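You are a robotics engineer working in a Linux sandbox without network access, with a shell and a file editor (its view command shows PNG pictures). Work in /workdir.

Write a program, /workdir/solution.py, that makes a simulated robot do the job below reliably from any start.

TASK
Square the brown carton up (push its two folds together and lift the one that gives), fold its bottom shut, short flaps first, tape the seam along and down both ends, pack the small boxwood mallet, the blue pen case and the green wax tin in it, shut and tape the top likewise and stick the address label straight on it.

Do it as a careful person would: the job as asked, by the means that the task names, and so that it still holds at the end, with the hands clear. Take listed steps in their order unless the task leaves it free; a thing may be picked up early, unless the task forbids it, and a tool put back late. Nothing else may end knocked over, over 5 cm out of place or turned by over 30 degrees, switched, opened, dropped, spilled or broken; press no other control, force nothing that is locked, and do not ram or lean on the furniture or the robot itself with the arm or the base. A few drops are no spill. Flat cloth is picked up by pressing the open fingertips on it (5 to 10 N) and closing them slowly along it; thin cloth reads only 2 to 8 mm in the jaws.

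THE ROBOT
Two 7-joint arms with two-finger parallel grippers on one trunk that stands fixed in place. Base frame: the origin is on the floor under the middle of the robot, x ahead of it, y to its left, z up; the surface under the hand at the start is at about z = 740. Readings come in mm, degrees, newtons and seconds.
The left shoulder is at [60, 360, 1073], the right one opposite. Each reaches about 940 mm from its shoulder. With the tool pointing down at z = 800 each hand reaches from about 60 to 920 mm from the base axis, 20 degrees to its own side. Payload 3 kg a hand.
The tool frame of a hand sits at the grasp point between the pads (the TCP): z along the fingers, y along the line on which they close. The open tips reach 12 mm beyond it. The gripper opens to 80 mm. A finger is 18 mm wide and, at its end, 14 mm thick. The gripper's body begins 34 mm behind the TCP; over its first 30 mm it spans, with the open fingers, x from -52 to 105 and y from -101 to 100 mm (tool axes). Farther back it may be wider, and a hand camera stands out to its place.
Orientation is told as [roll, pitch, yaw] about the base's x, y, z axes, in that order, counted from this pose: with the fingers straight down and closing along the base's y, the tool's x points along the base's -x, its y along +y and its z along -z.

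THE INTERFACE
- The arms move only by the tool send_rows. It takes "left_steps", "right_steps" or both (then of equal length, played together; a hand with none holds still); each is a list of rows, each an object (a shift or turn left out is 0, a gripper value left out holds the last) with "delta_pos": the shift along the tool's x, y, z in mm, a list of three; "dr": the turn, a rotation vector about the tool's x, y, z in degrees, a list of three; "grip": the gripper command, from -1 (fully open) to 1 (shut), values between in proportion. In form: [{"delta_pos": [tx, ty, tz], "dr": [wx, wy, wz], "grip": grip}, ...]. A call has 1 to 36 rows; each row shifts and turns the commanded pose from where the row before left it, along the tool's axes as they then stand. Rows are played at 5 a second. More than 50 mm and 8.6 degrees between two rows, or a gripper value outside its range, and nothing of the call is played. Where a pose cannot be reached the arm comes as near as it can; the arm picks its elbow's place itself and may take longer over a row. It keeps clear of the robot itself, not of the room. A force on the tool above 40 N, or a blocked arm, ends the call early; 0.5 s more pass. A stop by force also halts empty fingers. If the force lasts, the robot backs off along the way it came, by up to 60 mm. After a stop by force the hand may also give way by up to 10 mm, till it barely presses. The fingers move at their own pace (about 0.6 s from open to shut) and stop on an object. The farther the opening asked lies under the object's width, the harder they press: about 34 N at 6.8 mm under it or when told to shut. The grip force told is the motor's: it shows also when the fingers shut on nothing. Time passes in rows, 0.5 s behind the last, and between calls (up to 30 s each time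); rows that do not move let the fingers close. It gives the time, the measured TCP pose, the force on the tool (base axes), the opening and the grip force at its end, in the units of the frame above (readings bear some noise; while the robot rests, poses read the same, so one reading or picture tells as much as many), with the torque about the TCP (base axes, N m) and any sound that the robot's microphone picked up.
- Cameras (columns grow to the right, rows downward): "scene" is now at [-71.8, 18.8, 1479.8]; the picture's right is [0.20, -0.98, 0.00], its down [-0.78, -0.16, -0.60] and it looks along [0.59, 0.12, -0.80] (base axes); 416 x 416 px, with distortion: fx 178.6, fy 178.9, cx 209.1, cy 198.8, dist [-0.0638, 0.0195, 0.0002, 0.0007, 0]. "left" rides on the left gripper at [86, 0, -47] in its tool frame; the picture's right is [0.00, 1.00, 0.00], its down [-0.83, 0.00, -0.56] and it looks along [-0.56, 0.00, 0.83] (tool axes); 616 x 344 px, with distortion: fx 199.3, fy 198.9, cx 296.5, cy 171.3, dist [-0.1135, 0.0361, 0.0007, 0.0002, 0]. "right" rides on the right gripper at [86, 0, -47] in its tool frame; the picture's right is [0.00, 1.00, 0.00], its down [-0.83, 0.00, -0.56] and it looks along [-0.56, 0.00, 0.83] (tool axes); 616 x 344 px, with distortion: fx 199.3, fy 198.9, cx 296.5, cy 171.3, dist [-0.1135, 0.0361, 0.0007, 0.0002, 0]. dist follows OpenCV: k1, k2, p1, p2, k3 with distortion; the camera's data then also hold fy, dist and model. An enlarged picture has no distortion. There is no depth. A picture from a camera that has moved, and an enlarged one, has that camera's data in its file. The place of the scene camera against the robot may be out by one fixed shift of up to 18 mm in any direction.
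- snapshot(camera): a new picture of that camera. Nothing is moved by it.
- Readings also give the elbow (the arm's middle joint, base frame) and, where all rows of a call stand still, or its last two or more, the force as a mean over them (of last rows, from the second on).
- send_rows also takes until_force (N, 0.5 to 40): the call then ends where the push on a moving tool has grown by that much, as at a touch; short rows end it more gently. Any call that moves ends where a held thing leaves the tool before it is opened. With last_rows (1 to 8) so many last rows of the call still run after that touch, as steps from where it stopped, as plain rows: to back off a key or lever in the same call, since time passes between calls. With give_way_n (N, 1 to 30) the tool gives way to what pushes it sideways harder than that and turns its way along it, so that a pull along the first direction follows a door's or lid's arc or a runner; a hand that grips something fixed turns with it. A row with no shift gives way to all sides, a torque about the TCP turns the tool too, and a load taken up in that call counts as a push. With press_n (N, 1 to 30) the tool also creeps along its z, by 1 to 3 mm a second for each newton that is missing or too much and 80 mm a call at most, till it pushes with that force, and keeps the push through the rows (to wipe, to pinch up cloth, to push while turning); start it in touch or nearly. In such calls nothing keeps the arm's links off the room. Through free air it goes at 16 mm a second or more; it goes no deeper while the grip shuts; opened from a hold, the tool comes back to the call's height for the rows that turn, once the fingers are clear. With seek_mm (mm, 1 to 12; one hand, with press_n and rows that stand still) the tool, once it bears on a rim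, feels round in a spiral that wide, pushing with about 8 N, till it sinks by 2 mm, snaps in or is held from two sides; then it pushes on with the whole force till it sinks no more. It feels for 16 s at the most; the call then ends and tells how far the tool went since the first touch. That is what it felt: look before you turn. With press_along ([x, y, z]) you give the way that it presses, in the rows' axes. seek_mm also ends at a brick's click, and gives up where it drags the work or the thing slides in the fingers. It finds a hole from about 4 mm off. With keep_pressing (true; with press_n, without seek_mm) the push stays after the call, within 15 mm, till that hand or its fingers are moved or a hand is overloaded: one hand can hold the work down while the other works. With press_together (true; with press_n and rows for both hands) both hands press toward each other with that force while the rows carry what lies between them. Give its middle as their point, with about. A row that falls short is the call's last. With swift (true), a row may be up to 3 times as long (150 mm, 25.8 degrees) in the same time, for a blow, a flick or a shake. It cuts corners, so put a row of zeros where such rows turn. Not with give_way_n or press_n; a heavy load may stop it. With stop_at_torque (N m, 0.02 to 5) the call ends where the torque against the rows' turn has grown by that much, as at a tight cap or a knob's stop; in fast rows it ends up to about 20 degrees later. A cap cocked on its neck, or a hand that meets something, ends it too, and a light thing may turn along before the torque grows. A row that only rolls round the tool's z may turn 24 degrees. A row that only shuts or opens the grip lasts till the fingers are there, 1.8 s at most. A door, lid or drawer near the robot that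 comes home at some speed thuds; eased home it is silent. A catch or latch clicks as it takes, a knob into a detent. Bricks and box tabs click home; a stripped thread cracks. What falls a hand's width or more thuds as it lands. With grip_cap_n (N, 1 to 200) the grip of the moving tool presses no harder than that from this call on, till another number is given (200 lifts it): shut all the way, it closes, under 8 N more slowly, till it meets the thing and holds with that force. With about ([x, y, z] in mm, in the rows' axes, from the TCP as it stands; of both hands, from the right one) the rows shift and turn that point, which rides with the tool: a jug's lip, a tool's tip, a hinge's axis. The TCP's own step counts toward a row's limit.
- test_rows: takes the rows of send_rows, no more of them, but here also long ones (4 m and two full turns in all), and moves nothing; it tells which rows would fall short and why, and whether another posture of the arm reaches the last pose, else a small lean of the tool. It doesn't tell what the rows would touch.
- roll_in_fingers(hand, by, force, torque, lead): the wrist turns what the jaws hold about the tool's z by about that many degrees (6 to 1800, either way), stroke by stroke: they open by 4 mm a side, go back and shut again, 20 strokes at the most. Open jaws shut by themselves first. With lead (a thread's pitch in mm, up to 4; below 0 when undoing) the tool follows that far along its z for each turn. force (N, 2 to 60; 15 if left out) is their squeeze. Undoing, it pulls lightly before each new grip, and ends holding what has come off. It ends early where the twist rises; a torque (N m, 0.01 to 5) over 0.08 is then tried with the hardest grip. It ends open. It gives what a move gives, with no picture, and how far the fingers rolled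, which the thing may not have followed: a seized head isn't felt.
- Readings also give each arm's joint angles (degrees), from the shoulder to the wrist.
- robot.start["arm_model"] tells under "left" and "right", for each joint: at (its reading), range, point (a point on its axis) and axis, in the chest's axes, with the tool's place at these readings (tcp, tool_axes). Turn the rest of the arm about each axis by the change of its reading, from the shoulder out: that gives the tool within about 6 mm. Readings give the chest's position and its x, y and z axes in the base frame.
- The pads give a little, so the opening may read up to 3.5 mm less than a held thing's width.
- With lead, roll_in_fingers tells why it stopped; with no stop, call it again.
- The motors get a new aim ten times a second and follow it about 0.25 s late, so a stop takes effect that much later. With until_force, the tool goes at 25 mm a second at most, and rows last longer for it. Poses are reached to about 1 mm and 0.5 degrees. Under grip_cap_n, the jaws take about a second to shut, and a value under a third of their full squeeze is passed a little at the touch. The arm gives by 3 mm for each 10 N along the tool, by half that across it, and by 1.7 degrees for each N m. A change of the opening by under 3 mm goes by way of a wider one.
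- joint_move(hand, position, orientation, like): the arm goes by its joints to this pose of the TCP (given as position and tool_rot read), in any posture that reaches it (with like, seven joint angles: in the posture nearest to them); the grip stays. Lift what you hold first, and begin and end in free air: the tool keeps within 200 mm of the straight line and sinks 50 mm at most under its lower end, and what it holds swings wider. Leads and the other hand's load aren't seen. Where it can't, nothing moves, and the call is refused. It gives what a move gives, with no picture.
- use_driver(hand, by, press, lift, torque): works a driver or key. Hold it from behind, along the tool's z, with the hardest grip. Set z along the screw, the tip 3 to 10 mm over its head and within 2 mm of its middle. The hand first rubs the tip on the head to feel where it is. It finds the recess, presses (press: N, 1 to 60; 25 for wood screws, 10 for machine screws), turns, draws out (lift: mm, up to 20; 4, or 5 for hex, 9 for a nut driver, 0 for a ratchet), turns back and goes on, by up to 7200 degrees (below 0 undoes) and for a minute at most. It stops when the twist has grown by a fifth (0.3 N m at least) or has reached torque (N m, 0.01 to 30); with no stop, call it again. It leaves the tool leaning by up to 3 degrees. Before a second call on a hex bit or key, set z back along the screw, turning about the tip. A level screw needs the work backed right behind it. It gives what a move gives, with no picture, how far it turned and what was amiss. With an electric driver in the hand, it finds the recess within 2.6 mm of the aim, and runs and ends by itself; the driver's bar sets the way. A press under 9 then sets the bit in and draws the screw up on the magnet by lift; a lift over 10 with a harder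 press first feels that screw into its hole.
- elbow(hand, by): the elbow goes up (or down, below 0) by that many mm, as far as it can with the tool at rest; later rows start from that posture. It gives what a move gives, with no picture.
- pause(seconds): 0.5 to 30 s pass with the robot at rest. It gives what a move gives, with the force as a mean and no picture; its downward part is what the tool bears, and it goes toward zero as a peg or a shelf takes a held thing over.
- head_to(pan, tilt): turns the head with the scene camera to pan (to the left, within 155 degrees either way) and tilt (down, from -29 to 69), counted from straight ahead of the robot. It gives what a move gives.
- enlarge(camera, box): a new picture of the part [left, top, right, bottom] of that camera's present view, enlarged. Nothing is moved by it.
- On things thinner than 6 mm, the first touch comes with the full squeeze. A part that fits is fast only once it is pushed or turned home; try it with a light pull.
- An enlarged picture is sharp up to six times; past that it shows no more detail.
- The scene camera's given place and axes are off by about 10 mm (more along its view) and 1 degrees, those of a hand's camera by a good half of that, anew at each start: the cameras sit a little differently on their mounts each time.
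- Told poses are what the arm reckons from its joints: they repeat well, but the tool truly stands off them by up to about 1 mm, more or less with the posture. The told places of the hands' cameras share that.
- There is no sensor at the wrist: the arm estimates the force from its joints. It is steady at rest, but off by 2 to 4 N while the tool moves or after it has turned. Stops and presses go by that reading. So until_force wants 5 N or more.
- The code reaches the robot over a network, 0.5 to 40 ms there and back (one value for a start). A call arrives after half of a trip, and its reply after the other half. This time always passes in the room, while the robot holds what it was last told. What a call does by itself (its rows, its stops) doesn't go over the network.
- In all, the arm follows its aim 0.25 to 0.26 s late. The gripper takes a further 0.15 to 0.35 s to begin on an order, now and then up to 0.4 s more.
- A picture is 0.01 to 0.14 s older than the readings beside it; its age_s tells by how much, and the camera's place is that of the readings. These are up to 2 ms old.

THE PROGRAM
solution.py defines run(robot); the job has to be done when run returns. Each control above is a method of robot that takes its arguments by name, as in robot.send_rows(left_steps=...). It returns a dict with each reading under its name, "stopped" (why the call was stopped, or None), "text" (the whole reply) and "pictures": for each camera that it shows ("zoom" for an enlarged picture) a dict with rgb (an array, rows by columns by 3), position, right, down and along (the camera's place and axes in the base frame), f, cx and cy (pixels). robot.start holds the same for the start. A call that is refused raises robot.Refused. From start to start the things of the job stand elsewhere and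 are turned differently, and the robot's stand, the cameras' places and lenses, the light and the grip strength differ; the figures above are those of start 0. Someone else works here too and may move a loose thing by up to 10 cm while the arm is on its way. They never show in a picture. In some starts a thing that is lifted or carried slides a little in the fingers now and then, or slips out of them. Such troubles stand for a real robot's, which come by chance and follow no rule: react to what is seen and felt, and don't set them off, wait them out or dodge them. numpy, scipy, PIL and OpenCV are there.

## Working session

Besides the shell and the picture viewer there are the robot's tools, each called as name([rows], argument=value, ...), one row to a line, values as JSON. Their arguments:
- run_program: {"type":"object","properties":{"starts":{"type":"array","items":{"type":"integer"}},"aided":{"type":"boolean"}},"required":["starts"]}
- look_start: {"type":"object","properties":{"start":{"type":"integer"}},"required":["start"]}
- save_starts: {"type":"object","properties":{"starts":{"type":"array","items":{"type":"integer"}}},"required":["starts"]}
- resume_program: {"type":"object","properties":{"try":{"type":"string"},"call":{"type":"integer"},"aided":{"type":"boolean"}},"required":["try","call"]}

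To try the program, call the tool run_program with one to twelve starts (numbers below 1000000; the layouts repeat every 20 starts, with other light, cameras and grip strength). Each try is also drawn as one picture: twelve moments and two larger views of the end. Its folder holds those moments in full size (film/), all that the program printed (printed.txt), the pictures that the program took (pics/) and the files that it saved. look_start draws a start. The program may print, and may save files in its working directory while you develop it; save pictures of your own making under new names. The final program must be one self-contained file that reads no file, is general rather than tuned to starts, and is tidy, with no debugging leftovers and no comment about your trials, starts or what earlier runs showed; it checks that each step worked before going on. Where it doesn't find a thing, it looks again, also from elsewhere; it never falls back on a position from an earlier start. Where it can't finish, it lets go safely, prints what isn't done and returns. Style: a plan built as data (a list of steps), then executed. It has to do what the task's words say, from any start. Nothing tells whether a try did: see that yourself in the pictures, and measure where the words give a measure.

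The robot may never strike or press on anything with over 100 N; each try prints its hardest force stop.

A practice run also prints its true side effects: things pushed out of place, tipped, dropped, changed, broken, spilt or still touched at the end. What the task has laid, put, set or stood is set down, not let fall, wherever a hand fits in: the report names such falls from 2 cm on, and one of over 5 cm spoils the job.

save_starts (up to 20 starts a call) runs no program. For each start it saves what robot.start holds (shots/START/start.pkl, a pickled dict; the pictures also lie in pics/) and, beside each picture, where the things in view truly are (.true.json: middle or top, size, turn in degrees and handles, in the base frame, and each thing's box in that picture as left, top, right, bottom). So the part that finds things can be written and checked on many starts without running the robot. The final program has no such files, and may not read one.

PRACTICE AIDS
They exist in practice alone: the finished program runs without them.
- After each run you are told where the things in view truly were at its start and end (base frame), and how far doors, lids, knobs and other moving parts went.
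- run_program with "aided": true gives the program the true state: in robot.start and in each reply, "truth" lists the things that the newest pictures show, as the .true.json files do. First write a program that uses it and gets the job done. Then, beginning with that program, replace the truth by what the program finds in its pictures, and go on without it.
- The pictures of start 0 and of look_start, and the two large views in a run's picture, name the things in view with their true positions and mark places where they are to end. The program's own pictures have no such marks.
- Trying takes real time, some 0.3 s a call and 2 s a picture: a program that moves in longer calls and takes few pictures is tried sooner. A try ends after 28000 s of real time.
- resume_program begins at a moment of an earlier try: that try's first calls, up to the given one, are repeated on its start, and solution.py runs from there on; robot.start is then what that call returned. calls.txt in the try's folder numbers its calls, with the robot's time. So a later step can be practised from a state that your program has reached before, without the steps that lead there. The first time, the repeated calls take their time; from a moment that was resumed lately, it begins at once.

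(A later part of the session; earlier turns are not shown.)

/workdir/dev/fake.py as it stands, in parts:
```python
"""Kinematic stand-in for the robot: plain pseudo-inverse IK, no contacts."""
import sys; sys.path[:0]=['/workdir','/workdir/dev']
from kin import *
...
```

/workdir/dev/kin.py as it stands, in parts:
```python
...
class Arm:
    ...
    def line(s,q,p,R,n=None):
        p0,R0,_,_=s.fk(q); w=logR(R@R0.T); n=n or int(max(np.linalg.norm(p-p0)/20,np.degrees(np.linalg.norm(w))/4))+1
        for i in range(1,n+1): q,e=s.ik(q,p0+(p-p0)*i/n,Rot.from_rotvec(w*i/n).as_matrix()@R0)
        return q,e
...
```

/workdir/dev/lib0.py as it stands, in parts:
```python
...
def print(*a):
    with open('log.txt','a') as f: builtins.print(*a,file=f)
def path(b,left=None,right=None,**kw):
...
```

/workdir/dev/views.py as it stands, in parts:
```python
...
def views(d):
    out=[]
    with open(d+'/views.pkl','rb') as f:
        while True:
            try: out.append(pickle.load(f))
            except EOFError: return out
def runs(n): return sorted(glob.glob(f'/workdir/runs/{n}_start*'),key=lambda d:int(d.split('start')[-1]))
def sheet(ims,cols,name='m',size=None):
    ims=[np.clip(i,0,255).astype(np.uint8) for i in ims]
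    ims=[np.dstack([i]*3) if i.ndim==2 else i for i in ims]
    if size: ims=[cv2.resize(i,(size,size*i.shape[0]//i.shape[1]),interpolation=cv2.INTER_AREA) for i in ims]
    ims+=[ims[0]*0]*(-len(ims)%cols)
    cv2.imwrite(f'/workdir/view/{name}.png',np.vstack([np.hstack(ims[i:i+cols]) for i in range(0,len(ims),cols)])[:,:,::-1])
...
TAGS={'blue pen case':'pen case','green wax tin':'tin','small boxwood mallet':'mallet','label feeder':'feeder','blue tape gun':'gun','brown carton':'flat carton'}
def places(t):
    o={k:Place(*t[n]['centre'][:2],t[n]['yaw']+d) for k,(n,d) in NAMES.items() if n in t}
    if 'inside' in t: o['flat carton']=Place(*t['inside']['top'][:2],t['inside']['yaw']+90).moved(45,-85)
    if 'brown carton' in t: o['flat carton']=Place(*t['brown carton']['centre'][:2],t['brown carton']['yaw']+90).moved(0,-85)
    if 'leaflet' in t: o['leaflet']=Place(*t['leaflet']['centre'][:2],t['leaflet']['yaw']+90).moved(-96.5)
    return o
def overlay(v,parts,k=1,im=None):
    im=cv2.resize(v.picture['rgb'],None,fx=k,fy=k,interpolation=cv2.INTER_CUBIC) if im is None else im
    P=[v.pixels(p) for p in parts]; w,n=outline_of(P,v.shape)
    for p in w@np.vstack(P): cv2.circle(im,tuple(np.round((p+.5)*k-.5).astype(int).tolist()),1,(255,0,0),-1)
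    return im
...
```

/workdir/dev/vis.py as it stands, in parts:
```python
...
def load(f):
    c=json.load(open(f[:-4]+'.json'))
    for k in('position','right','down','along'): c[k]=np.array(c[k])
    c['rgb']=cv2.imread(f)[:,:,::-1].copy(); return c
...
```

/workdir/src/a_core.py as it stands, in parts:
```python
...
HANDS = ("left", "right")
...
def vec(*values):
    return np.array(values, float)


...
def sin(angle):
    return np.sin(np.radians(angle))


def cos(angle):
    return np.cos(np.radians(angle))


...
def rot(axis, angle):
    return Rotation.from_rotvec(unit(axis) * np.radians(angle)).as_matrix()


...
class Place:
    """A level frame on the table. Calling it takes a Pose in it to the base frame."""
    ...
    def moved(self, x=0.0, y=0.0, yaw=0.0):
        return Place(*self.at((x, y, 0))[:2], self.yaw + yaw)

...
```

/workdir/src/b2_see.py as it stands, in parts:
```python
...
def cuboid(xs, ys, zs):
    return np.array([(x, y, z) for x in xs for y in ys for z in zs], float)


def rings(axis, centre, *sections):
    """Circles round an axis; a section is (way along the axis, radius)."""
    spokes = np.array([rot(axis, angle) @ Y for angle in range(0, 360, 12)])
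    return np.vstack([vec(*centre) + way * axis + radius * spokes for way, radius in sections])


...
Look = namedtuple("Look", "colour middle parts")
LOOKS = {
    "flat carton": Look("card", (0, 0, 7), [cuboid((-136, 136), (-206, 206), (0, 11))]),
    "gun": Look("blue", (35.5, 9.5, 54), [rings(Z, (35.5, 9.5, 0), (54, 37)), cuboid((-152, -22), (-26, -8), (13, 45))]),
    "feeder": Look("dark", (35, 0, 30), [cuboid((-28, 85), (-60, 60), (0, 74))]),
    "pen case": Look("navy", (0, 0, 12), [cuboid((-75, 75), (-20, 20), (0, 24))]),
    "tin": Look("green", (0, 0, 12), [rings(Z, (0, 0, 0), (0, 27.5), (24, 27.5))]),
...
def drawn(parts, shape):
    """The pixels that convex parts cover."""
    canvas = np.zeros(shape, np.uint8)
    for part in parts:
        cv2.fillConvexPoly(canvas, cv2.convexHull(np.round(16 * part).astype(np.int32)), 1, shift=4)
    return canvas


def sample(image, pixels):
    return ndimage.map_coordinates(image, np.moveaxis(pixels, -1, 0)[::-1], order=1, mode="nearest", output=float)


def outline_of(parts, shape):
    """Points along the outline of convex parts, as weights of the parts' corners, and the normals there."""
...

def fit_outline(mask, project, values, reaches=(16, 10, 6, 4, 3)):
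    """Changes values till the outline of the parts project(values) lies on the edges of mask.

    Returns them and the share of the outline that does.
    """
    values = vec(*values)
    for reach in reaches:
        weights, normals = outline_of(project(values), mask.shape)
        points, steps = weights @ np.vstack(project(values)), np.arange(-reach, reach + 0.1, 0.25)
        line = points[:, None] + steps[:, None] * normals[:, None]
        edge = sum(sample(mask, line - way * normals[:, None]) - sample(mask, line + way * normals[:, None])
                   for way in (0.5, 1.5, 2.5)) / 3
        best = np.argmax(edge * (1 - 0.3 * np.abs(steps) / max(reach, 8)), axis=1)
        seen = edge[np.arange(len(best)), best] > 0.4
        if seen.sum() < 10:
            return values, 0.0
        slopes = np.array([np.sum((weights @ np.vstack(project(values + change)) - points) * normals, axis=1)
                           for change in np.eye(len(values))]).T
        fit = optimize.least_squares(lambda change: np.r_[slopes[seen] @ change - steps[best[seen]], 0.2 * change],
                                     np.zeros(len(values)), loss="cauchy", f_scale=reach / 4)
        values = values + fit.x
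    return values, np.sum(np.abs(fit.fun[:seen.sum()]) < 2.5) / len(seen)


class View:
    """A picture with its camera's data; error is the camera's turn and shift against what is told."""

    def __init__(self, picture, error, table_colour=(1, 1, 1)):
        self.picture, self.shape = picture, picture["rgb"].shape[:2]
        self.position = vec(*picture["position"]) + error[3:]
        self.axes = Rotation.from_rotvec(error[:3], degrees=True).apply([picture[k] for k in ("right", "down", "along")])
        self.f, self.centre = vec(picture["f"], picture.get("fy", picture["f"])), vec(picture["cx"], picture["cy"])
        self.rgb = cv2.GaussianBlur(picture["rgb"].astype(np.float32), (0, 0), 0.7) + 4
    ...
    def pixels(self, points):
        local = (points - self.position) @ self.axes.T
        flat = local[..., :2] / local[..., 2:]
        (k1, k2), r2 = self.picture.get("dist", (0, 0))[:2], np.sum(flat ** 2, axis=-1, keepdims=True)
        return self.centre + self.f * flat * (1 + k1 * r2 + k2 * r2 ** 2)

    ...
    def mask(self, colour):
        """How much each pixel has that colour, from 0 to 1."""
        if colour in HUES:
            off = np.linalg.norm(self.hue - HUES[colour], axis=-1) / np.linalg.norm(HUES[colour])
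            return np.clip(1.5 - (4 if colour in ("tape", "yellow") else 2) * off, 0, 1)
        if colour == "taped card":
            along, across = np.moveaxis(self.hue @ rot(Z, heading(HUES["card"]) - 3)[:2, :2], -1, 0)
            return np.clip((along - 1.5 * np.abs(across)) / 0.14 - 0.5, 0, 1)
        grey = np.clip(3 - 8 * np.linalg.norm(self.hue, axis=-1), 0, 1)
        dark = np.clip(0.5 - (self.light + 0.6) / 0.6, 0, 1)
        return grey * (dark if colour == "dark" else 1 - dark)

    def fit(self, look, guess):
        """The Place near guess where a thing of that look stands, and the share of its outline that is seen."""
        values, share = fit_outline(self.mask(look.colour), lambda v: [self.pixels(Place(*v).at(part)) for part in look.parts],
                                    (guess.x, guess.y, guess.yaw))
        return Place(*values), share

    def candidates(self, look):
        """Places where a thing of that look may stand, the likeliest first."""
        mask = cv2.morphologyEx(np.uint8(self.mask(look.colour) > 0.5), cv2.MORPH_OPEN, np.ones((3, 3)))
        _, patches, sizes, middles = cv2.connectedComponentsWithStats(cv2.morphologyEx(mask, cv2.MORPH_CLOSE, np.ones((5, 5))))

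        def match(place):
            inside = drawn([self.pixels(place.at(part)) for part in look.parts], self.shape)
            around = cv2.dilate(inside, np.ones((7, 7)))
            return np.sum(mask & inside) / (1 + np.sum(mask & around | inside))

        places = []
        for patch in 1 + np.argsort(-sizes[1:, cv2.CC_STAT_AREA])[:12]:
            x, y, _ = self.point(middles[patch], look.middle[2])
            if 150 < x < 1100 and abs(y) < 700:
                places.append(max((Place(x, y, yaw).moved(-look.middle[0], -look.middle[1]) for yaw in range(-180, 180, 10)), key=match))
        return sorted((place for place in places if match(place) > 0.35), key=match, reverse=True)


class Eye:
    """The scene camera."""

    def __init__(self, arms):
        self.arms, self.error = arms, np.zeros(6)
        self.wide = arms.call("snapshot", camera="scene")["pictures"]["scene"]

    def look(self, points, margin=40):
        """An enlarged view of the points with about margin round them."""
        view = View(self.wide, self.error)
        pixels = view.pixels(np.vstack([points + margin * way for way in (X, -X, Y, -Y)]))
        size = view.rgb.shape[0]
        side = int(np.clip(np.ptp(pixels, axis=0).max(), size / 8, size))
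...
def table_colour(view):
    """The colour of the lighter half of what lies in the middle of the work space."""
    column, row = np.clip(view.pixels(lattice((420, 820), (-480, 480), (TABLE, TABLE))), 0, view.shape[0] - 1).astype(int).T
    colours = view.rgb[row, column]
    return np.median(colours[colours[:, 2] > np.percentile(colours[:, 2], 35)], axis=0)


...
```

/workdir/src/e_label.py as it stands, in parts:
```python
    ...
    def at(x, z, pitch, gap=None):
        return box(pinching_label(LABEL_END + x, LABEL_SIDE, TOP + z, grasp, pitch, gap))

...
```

View /workdir/view/m.png

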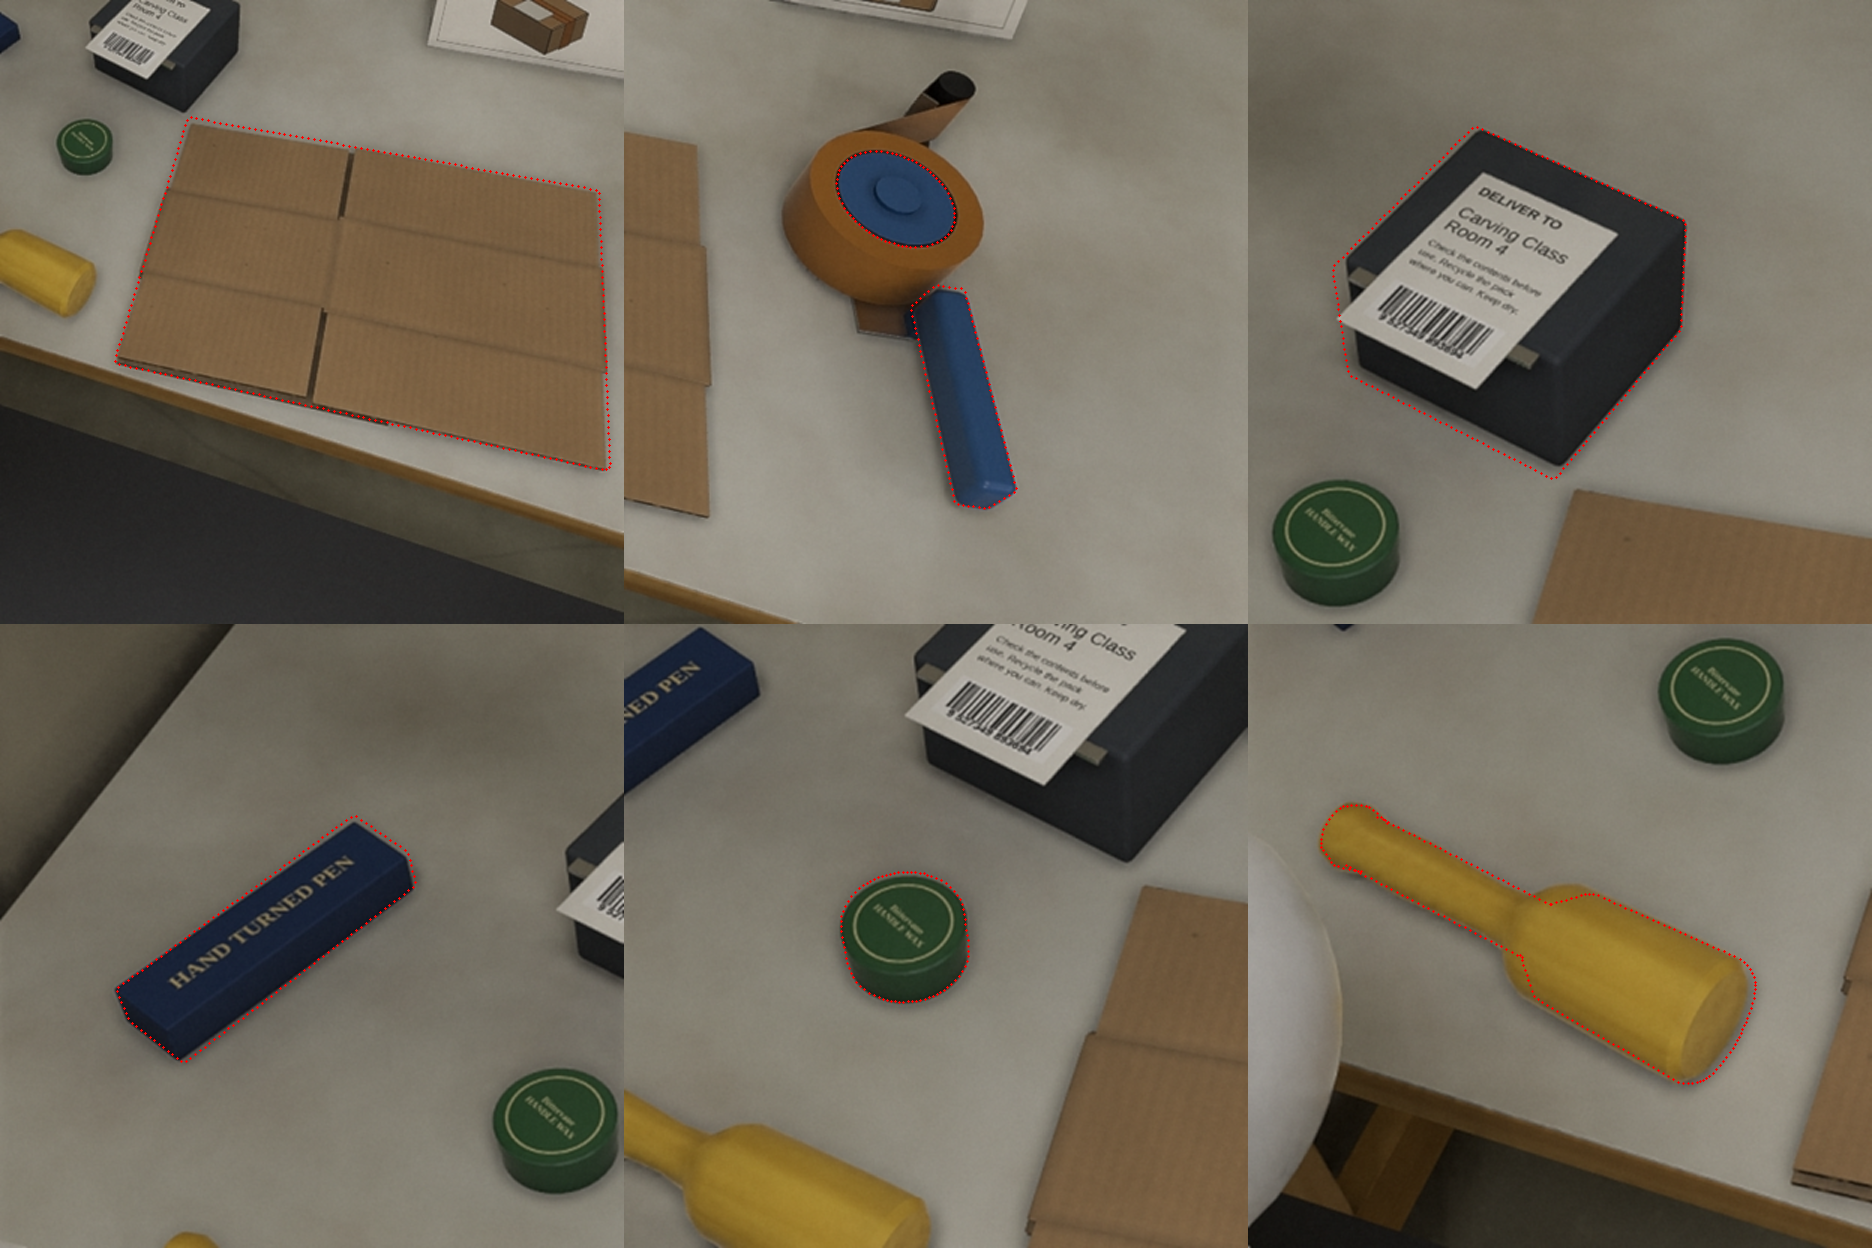

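```bash
cd /workdir && python3 - <<'E'
import re
s=open('src/b2_see.py').read()
a=s.index('def fit_outline'); b=s.index('class View')
s=s[:a]+s[b:]
a=s.index('        grey = np.clip(3'); b=s.index('    def candidates')
s=s[:a]+'''        grey = np.clip(3 - 8 * np.linalg.norm(self.hue, axis=-1), 0, 1)
        dark = np.clip(0.5 - (self.light + 0.6) / 0.4, 0, 1)
        if colour == "label":
            patches, _ = cv2.findContours(np.uint8(grey * dark > 0.7), cv2.RETR_EXTERNAL, cv2.CHAIN_APPROX_SIMPLE)
            return grey * (1 - dark) * drawn(patches, self.shape)
        return grey * (dark if colour == "dark" else 1 - dark)

    def edges(self, mask, points, normals, reach):
        """How far along its normal from each point the mask ends in a sharp edge; nan where it does not."""
        steps = np.arange(-reach, reach + 0.1, 0.25)

        def fall(image, way):
            inner, outer = (sample(image, points[:, None] + (steps[:, None] + w) * normals[:, None]) for w in (-way, way))
            return inner - outer

        ends = (fall(mask, 3) + fall(mask, 4.5)) / 2
        sharp = np.linalg.norm([fall(self.rgb[..., k], 0.8) for k in range(3)], axis=0)
        rating = sharp * np.clip(4 * ends - 1.2, 0, 1) * (1 - 0.3 * np.abs(steps) / max(reach, 8))
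        return np.where(rating.max(axis=1) > 6, steps[rating.argmax(axis=1)], np.nan)

    def fit_outline(self, colour, model, values, reaches=(16, 10, 6, 4, 4)):
        """Changes values till the outline of the parts model(values) lies on the edges of that colour.

        Returns them and the share of the outline that does.
        """
        values, mask = vec(*values), self.mask(colour)
        for reach in reaches:
            weights, normals = outline_of([self.pixels(part) for part in model(values)], self.shape)
            points, *moved = (weights @ self.pixels(np.vstack(model(values + change))) for change in (0, *np.eye(len(values))))
            ways = self.edges(mask, points, normals, reach)
            seen = np.isfinite(ways)
            if seen.sum() < 10:
                return values, 0.0
            slopes = np.sum((moved - points) * normals, axis=-1).T
            fit = optimize.least_squares(lambda change: np.r_[slopes[seen] @ change - ways[seen], 0.2 * change],
                                         np.zeros(len(values)), loss="cauchy", f_scale=reach / 3)
            values = values + fit.x
        return values, np.sum(np.abs(fit.fun[:seen.sum()]) < 3) / len(seen)

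    def fit(self, look, guess):
        """The Place near guess where a thing of that look stands, and the share of its outline that is seen."""
        values, share = self.fit_outline(look.colour, lambda v: [Place(*v).at(part) for part in look.parts],
                                         (guess.x, guess.y, guess.yaw))
        return Place(*values), share

'''+s[b:]
s=s.replace('''Look("dark", (35, 0, 30), [cuboid((-28, 85), (-60, 60), (0, 74))])''','''Look("label", (5, 0, 75), [cuboid((-57, 57), (-38, 38), (75,))])''')
open('src/b2_see.py','w').write(s)
E
dev/mk
cat > dev/bundle.py <<'E'
import sys,time; sys.path.insert(0,'/workdir/dev')
from views import *
def bundle(obs,S,errs,reaches,prior=.05,fix_err=False):
    # obs: (key, picture, white, colour, model(S)->parts); S dict of arrays; errs dict
    for reach in reaches:
        keys=[('S',k,i) for k in S for i in range(len(S[k]))]+([] if fix_err else [('E',k,i) for k in errs for i in range(6)]); idx={k:i for i,k in enumerate(keys)}
        J=[];r=[];who=[]
        for d,pic,w,col,name,model in obs:
            v=View(pic,errs[d],w); parts=model(S[name]); W,N=outline_of([v.pixels(p) for p in parts],v.shape); C=np.vstack(parts); p0=W@v.pixels(C)
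            e=v.edges(v.mask(col),p0,N,reach); ok=np.isfinite(e); j=np.zeros((len(e),len(keys))); mm=np.linalg.norm(C[0]-v.position)/v.f[0]
            for i,c in enumerate(np.eye(len(S[name]))): j[:,idx['S',name,i]]=((W@v.pixels(np.vstack(model(S[name]+c)))-p0)*N).sum(1)
            if not fix_err:
              for i,c in enumerate(np.eye(6)):
                u=View({**pic,'rgb':pic['rgb'][:4,:4]},errs[d]+.1*c); j[:,idx['E',d,i]]=10*((W@u.pixels(C)-p0)*N).sum(1)
            J.append(j[ok]*mm); r.append(e[ok]*mm); who+=[name]*ok.sum()
        J=np.vstack(J); r=np.concatenate(r); x=np.zeros(len(keys))
        for _ in range(8):
            wt=1/(1+((r-J@x)/(reach/4))**2); x=np.linalg.solve(J.T@(J*wt[:,None])+prior*np.eye(len(x)),J.T@(wt*r))
        for (a,k,i),dx in zip(keys,x): (S if a=='S' else errs)[k][i]+=dx
    res=np.abs(r-J@x); who=np.array(who)
    for k in S: print(k,S[k].round(1),'med res %.2f'%np.median(res[who==k]))
E
cat > /tmp/t.py <<'E'
import sys,time; sys.path.insert(0,'dev')
from bundle import *
CA=np.array([(0,1,0),(-.829,0,-.559),(-.559,0,.829)])
def tilt(p,s): return (p@rot(Y,s[1]).T)+(0,0,s[0])
M={'pen case':(lambda s:[cuboid((-s[0],s[0]),(-s[1],s[1]),(0,24))],[75,20]),
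 'tin':(lambda s:[rings(Z,(0,0,0),(0,s[0]),(24,s[1]))],[27.5,27.5]),
 'feeder':(lambda s:[cuboid((s[0],s[1]),(-s[2],s[2]),(75.3,))],[-57,57,38]),
 'gun':(lambda s:[rings(Z,(s[0],s[1],0),(s[2],s[3])),cuboid(s[4:6],s[6:8],s[8:10])],[35.5,9.5,54,37,-152,-22,-26,-8,13,45]),
 'mallet':(lambda s:[tilt(rings(X,(0,0,0),*q),s) for q in(((s[2],s[3]),(-91,s[4]),(s[5],s[6]),(s[7],20)),((-10,s[8]),(80,s[9])),((78,s[9]),(89,s[10]),(s[11],11)))],[25,5,-97,24,27,-18,24,-10,12,12,14,97]),
 'flat carton':(lambda s:[np.array([(s[0],-s[4],7),(s[1],-s[4],9),(s[2],s[5],0),(s[2],s[5],7),(s[3],s[5],7),(s[6],35,12)])],[-136,136,-136,132,205,205,136]),
 'hand':(lambda s:[cuboid((-s[0],s[0]),k*s[1:3],s[3:5]) for k in(1,-1)]+[vec(86,0,-47)+cuboid(s[5:7],s[7:9],s[9:11])@CA],[9,40,47,-6,12,-15,15,-15,15,-32,-2])}
S={k:vec(*v[1]) for k,v in M.items()}; errs={}; obs=[]; hobs=[]; ims=[]; WH={}
for d in runs('051'):
    V=views(d); t={}
    for x in V: t.update(x['truth'])
    P=places(t); z=np.zeros(6); w=WH[d]=table_colour(View(V[0]['picture'],z)); A=View(V[0]['picture'],z,w); o=[]
    for n in LOOKS:
        c=A.candidates(LOOKS[n]); k=int(np.argmin([np.linalg.norm(p.p-P[n].p) for p in c])); p=A.fit(LOOKS[n],c[k])[0]
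        o.append((A.pixels(p.at(LOOKS[n].middle)),P[n].at(LOOKS[n].middle)))
    errs[d]=optimize.least_squares(lambda e:np.r_[np.concatenate([(View(A.picture,e).pixels(Q)-q) for q,Q in o]),e/(1,1,1,10,10,10)],z).x
    for x in V:
        n=TAGS.get(x['tag'])
        if n: obs.append((d,x['picture'],w,LOOKS[n].colour,n,lambda s,n=n,p=P[n]:[p.at(q) for q in M[n][0](s)]))
        if x['tag'] in HANDS: p,R,g=x['hands'][x['tag']]; hobs.append((d,x['picture'],w,'dark','hand',lambda s,p=p,R=R:[p+q@R.T for q in M['hand'][0](s)]))
h=S.pop('hand'); bundle(obs,S,errs,(16,10,6,4),1); bundle(hobs,{'hand':h},errs,(16,8,5),3,True); S['hand']=h
bundle(obs+hobs,S,errs,(10,6,4,3),1)
for d in errs: print(d[-2:],errs[d])
pickle.dump((errs,WH),open('/tmp/E.pkl','wb'))
for d,pic,w,col,n,model in [o for o in obs+hobs if o[0].endswith('t2')][:8]: ims.append(overlay(View(pic,errs[d],w),model(S[n]),1.1))
sheet(ims,4)
for d in errs:
    s=d[-2:]
    for _,pic,w,col,n,model in [o for o in hobs if o[0]==d]:
        v=View(pic,errs[d],w); a,sh=v.fit_outline('dark',lambda q:[p+q@v.axes[:2] for p in model(S[n])],(0,0)); s+=f" {a.round(1)}{sh:.1f}"
    print(s)
E
rm -f view/m.png; time python3 /tmp/t.py
```

```text
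pen case [74.5 19.3] med res 0.18
tin [26.1 27.6] med res 0.33
feeder [-57.8  57.6  38.2] med res 0.14
gun [  35.    11.1   53.3   38.  -152.4  -23.6  -25.9   -8.2   10.8   41.2] med res 0.24
mallet [ 24.1   1.5 -89.   26.4  26.9 -18.3  24.8  -8.3  11.1  12.9  14.8  95.8] med res 0.34
flat carton [-138.   139.9 -138.1  132.   202.8  204.   135.6] med res 0.97
hand [ 10.6  40.1  49.   -2.3  11.  -12.5  11.5  -8.1  16.5 -28.5  -5.7] med res 0.73
pen case [74.5 19.3] med res 0.20
tin [26.3 27.4] med res 0.28
feeder [-57.6  57.5  38.2] med res 0.17
gun [  36.3   10.7   54.8   38.  -151.6  -22.9  -26.1   -8.1   14.3   44. ] med res 0.24
mallet [ 24.7   1.9 -89.   26.4  26.8 -18.7  24.8  -8.6  11.   12.9  14.7  95.3] med res 0.31
flat carton [-136.5  142.2 -137.3  132.5  203.2  203.3  136.2] med res 0.69
hand [  9.5  40.1  49.1  -4.6  10.1 -11.9  12.   -6.8  17.1 -30.6  -6.8] med res 0.20
t0 [ 0.81  0.66 -0.04  7.81 -2.84 -9.29]
t2 [-0.17  0.1  -1.15  5.68 -2.11 -2.83]
t8 [ 1.18 -0.7   0.5  -6.37  9.   14.2 ]
10 [ 0.41  0.36 -0.37 -0.2  -2.97 -5.3 ]
14 [-0.32 -0.57  0.9  -8.4  15.04 15.01]
19 [  0.96   0.78  -0.36 -10.15 -10.12  -0.7 ]
t0 [0.1 0.3]1.0 [0.2 0. ]0.9 [0.1 0.2]1.0 [-0.  -0.2]0.8 [-0.  0.]0.8 [-0.  -0.2]0.9 [ 0.8 -0.3]1.0 [-0.4 -0.3]1.0 [ 0.5 -0.2]1.0 [0.1 0.2]1.0
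t2 [0.1 0.4]1.0 [-0.  -0.1]0.9 [0.1 0.1]1.0 [-0.1 -0.2]0.9 [ 0.  -0.2]0.9 [0.2 0. ]0.9 [-0.2  0. ]1.0 [ 0.  -0.3]1.0 [-0.2 -0.1]1.0 [0.5 0.3]1.0
t8 [0.  0.1]0.8 [0.1 0.2]1.0 [-0.2 -0.3]0.9 [-0.4 -0.2]0.9 [-0.4 -0.4]0.9 [ 0.5 -0.1]0.9 [-0.8  0. ]1.0 [0.3 0.1]0.9 [-0.2  0.5]1.0 [-0.   0.1]0.9
10 [-0.   0.1]1.0 [-0.1 -0.1]0.9 [-0.1 -0.3]1.0 [0.1 0.2]0.9 [-0.  -0.2]0.9 [0.1 0.2]0.9 [-0.1 -0.1]0.8 [-0.  0.]1.0 [0.1 0. ]1.0 [-0.1 -0. ]1.0
14 [-0.3  0. ]0.8 [0.1 0.1]0.9 [-0.1 -0.3]1.0 [-0.   0.1]0.9 [ 0.2 -0. ]0.9 [0.2 0.1]0.9 [0.2 0. ]0.9 [-0.5 -0.1]1.0 [0.3 0.1]1.0 [-0.1 -0.1]1.0
19 [ 0.2 -0. ]1.0 [-0.1 -0.2]1.0 [-0.1  0.1]1.0 [0.1 0.2]0.9 [ 0.1 -0.1]0.9 [0.1 0.1]0.9 [-0.1 -0.3]0.6 [-0.1 -0. ]0.9 [0.2 0.2]0.9 [-0.2 -0.1]1.0
real	0m37.475s
user	0m33.020s
sys	0m5.260s
```

View /workdir/view/m.png

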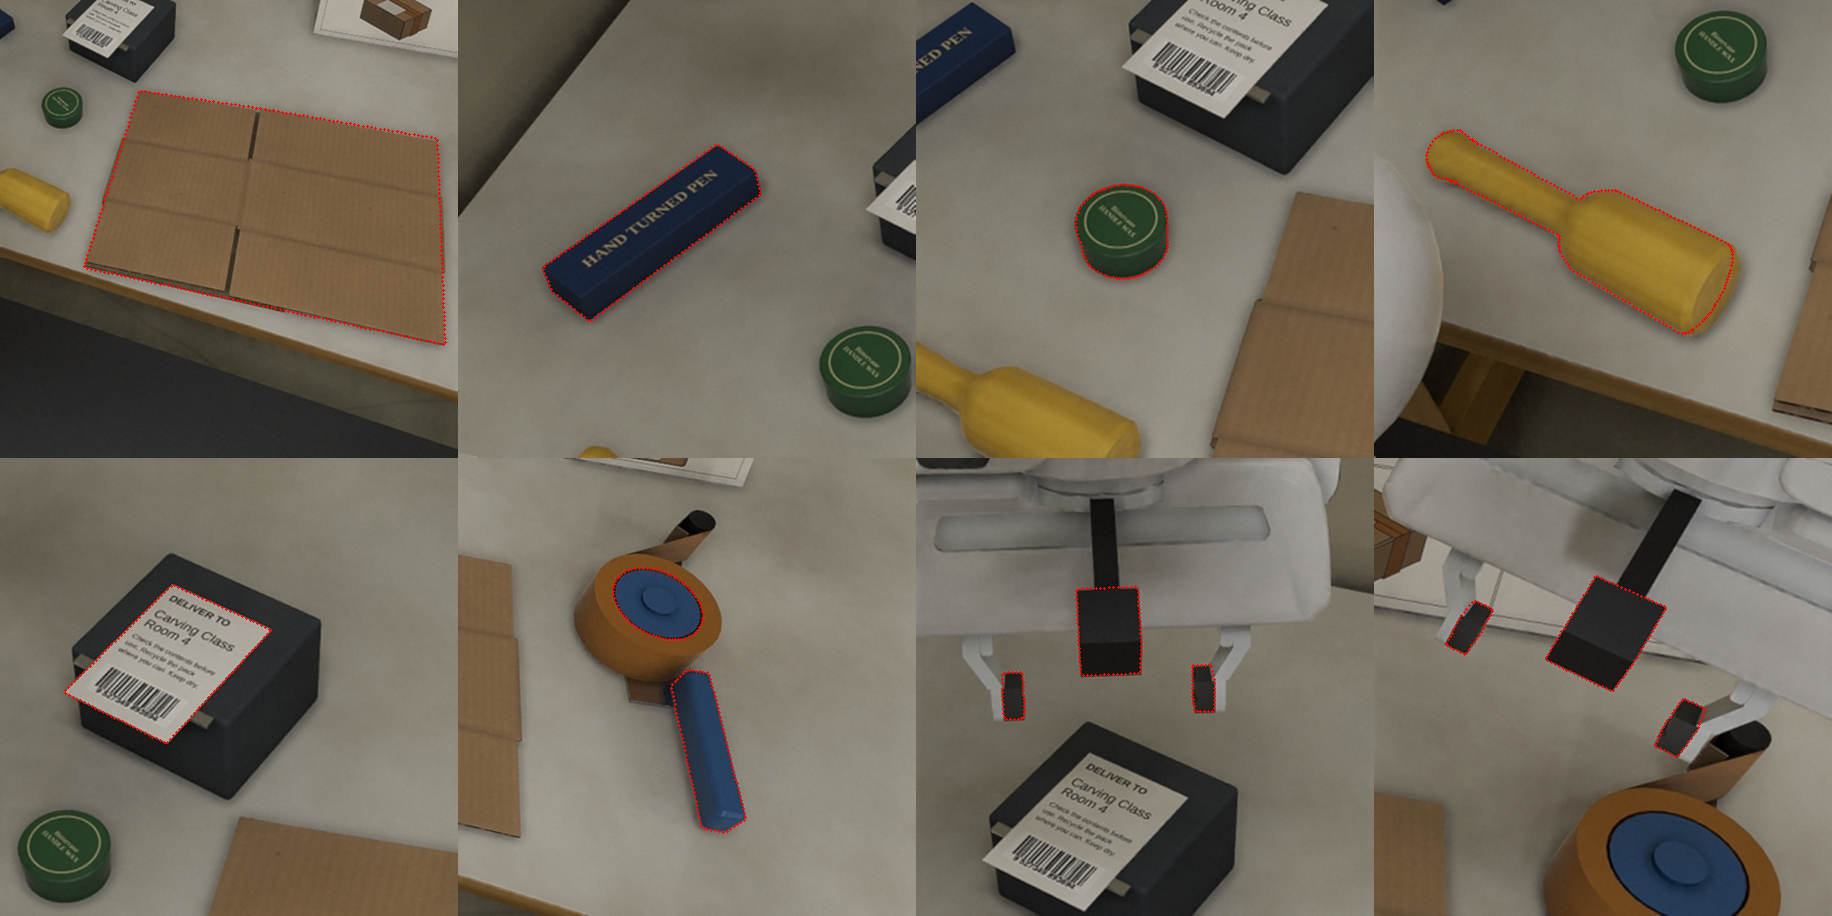

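```bash
cd /workdir && cat > /tmp/t2.py <<'E'
import sys; sys.path.insert(0,'dev')
from views import *
errs,WH=pickle.load(open('/tmp/E.pkl','rb')); ims=[]
for d,tag in((runs('051')[2],'leaflet'),(runs('051')[5],'all')):
    V=views(d); t={}
    for x in V: t.update(x['truth'])
    x=[x for x in V if x['tag']==tag][0]; v=View(x['picture'],errs[d],WH[d]); P=places(t).get('leaflet') or Place(857,-205,-3).moved(-96.5)
    up=vec(sin(27),0,cos(27)); U,W=np.meshgrid(np.arange(240,-240,-.6),np.arange(320,-40,-.6))
    q=v.pixels(P.at(U[...,None]*Y+W[...,None]*up)).astype(np.float32); im=np.clip(cv2.remap(v.rgb,q[...,0],q[...,1],cv2.INTER_CUBIC)*1.3,0,255).astype(np.uint8)
    for y in range(-210,211,30): cv2.line(im,(int((240-y)/.6),0),(int((240-y)/.6),600),(0,200,0),1) if abs(y)==210 else 0; cv2.putText(im,str(y),(int((240-y)/.6),12),0,.4,(255,255,0))
    for u in(0,297): cv2.line(im,(0,int((320-u)/.6)),(800,int((320-u)/.6)),(0,200,0),1)
    m=cv2.remap(v.mask('taped card').astype(np.float32),q[...,0],q[...,1],cv2.INTER_LINEAR)
    for c in cv2.findContours(np.uint8(m>.5),0,2)[0]:
        if cv2.contourArea(c)>3000:
            h=cv2.approxPolyDP(cv2.convexHull(c),6,True); cv2.polylines(im,[h],True,(255,0,0)); print([(int(240-a*.6),int(320-b*.6)) for a,b in h[:,0]])
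    ims.append(im)
sheet(ims,2)
E
rm -f view/m.png; python3 /tmp/t2.py
```

```text
[(-53, 81), (-144, 81), (-146, 16), (-141, 12), (-54, 15)]
[(117, 90), (56, 66), (55, 41), (86, 17), (148, 41), (148, 66)]
[(93, 154), (63, 176), (10, 153), (18, 122), (25, 118)]
[(177, 248), (127, 229), (126, 194), (177, 213)]
[(-54, -38), (99, -39), (-13, -6), (-28, -9)]
[(-52, 81), (-139, 82), (-145, 62), (-144, 20), (-55, 18), (-50, 30)]
[(132, 83), (113, 89), (60, 68), (59, 41), (92, 20), (143, 40), (148, 65)]
[(90, 158), (68, 176), (23, 161), (13, 153), (17, 131), (25, 123), (84, 149)]
[(177, 247), (129, 230), (129, 204), (148, 204), (176, 215)]
```

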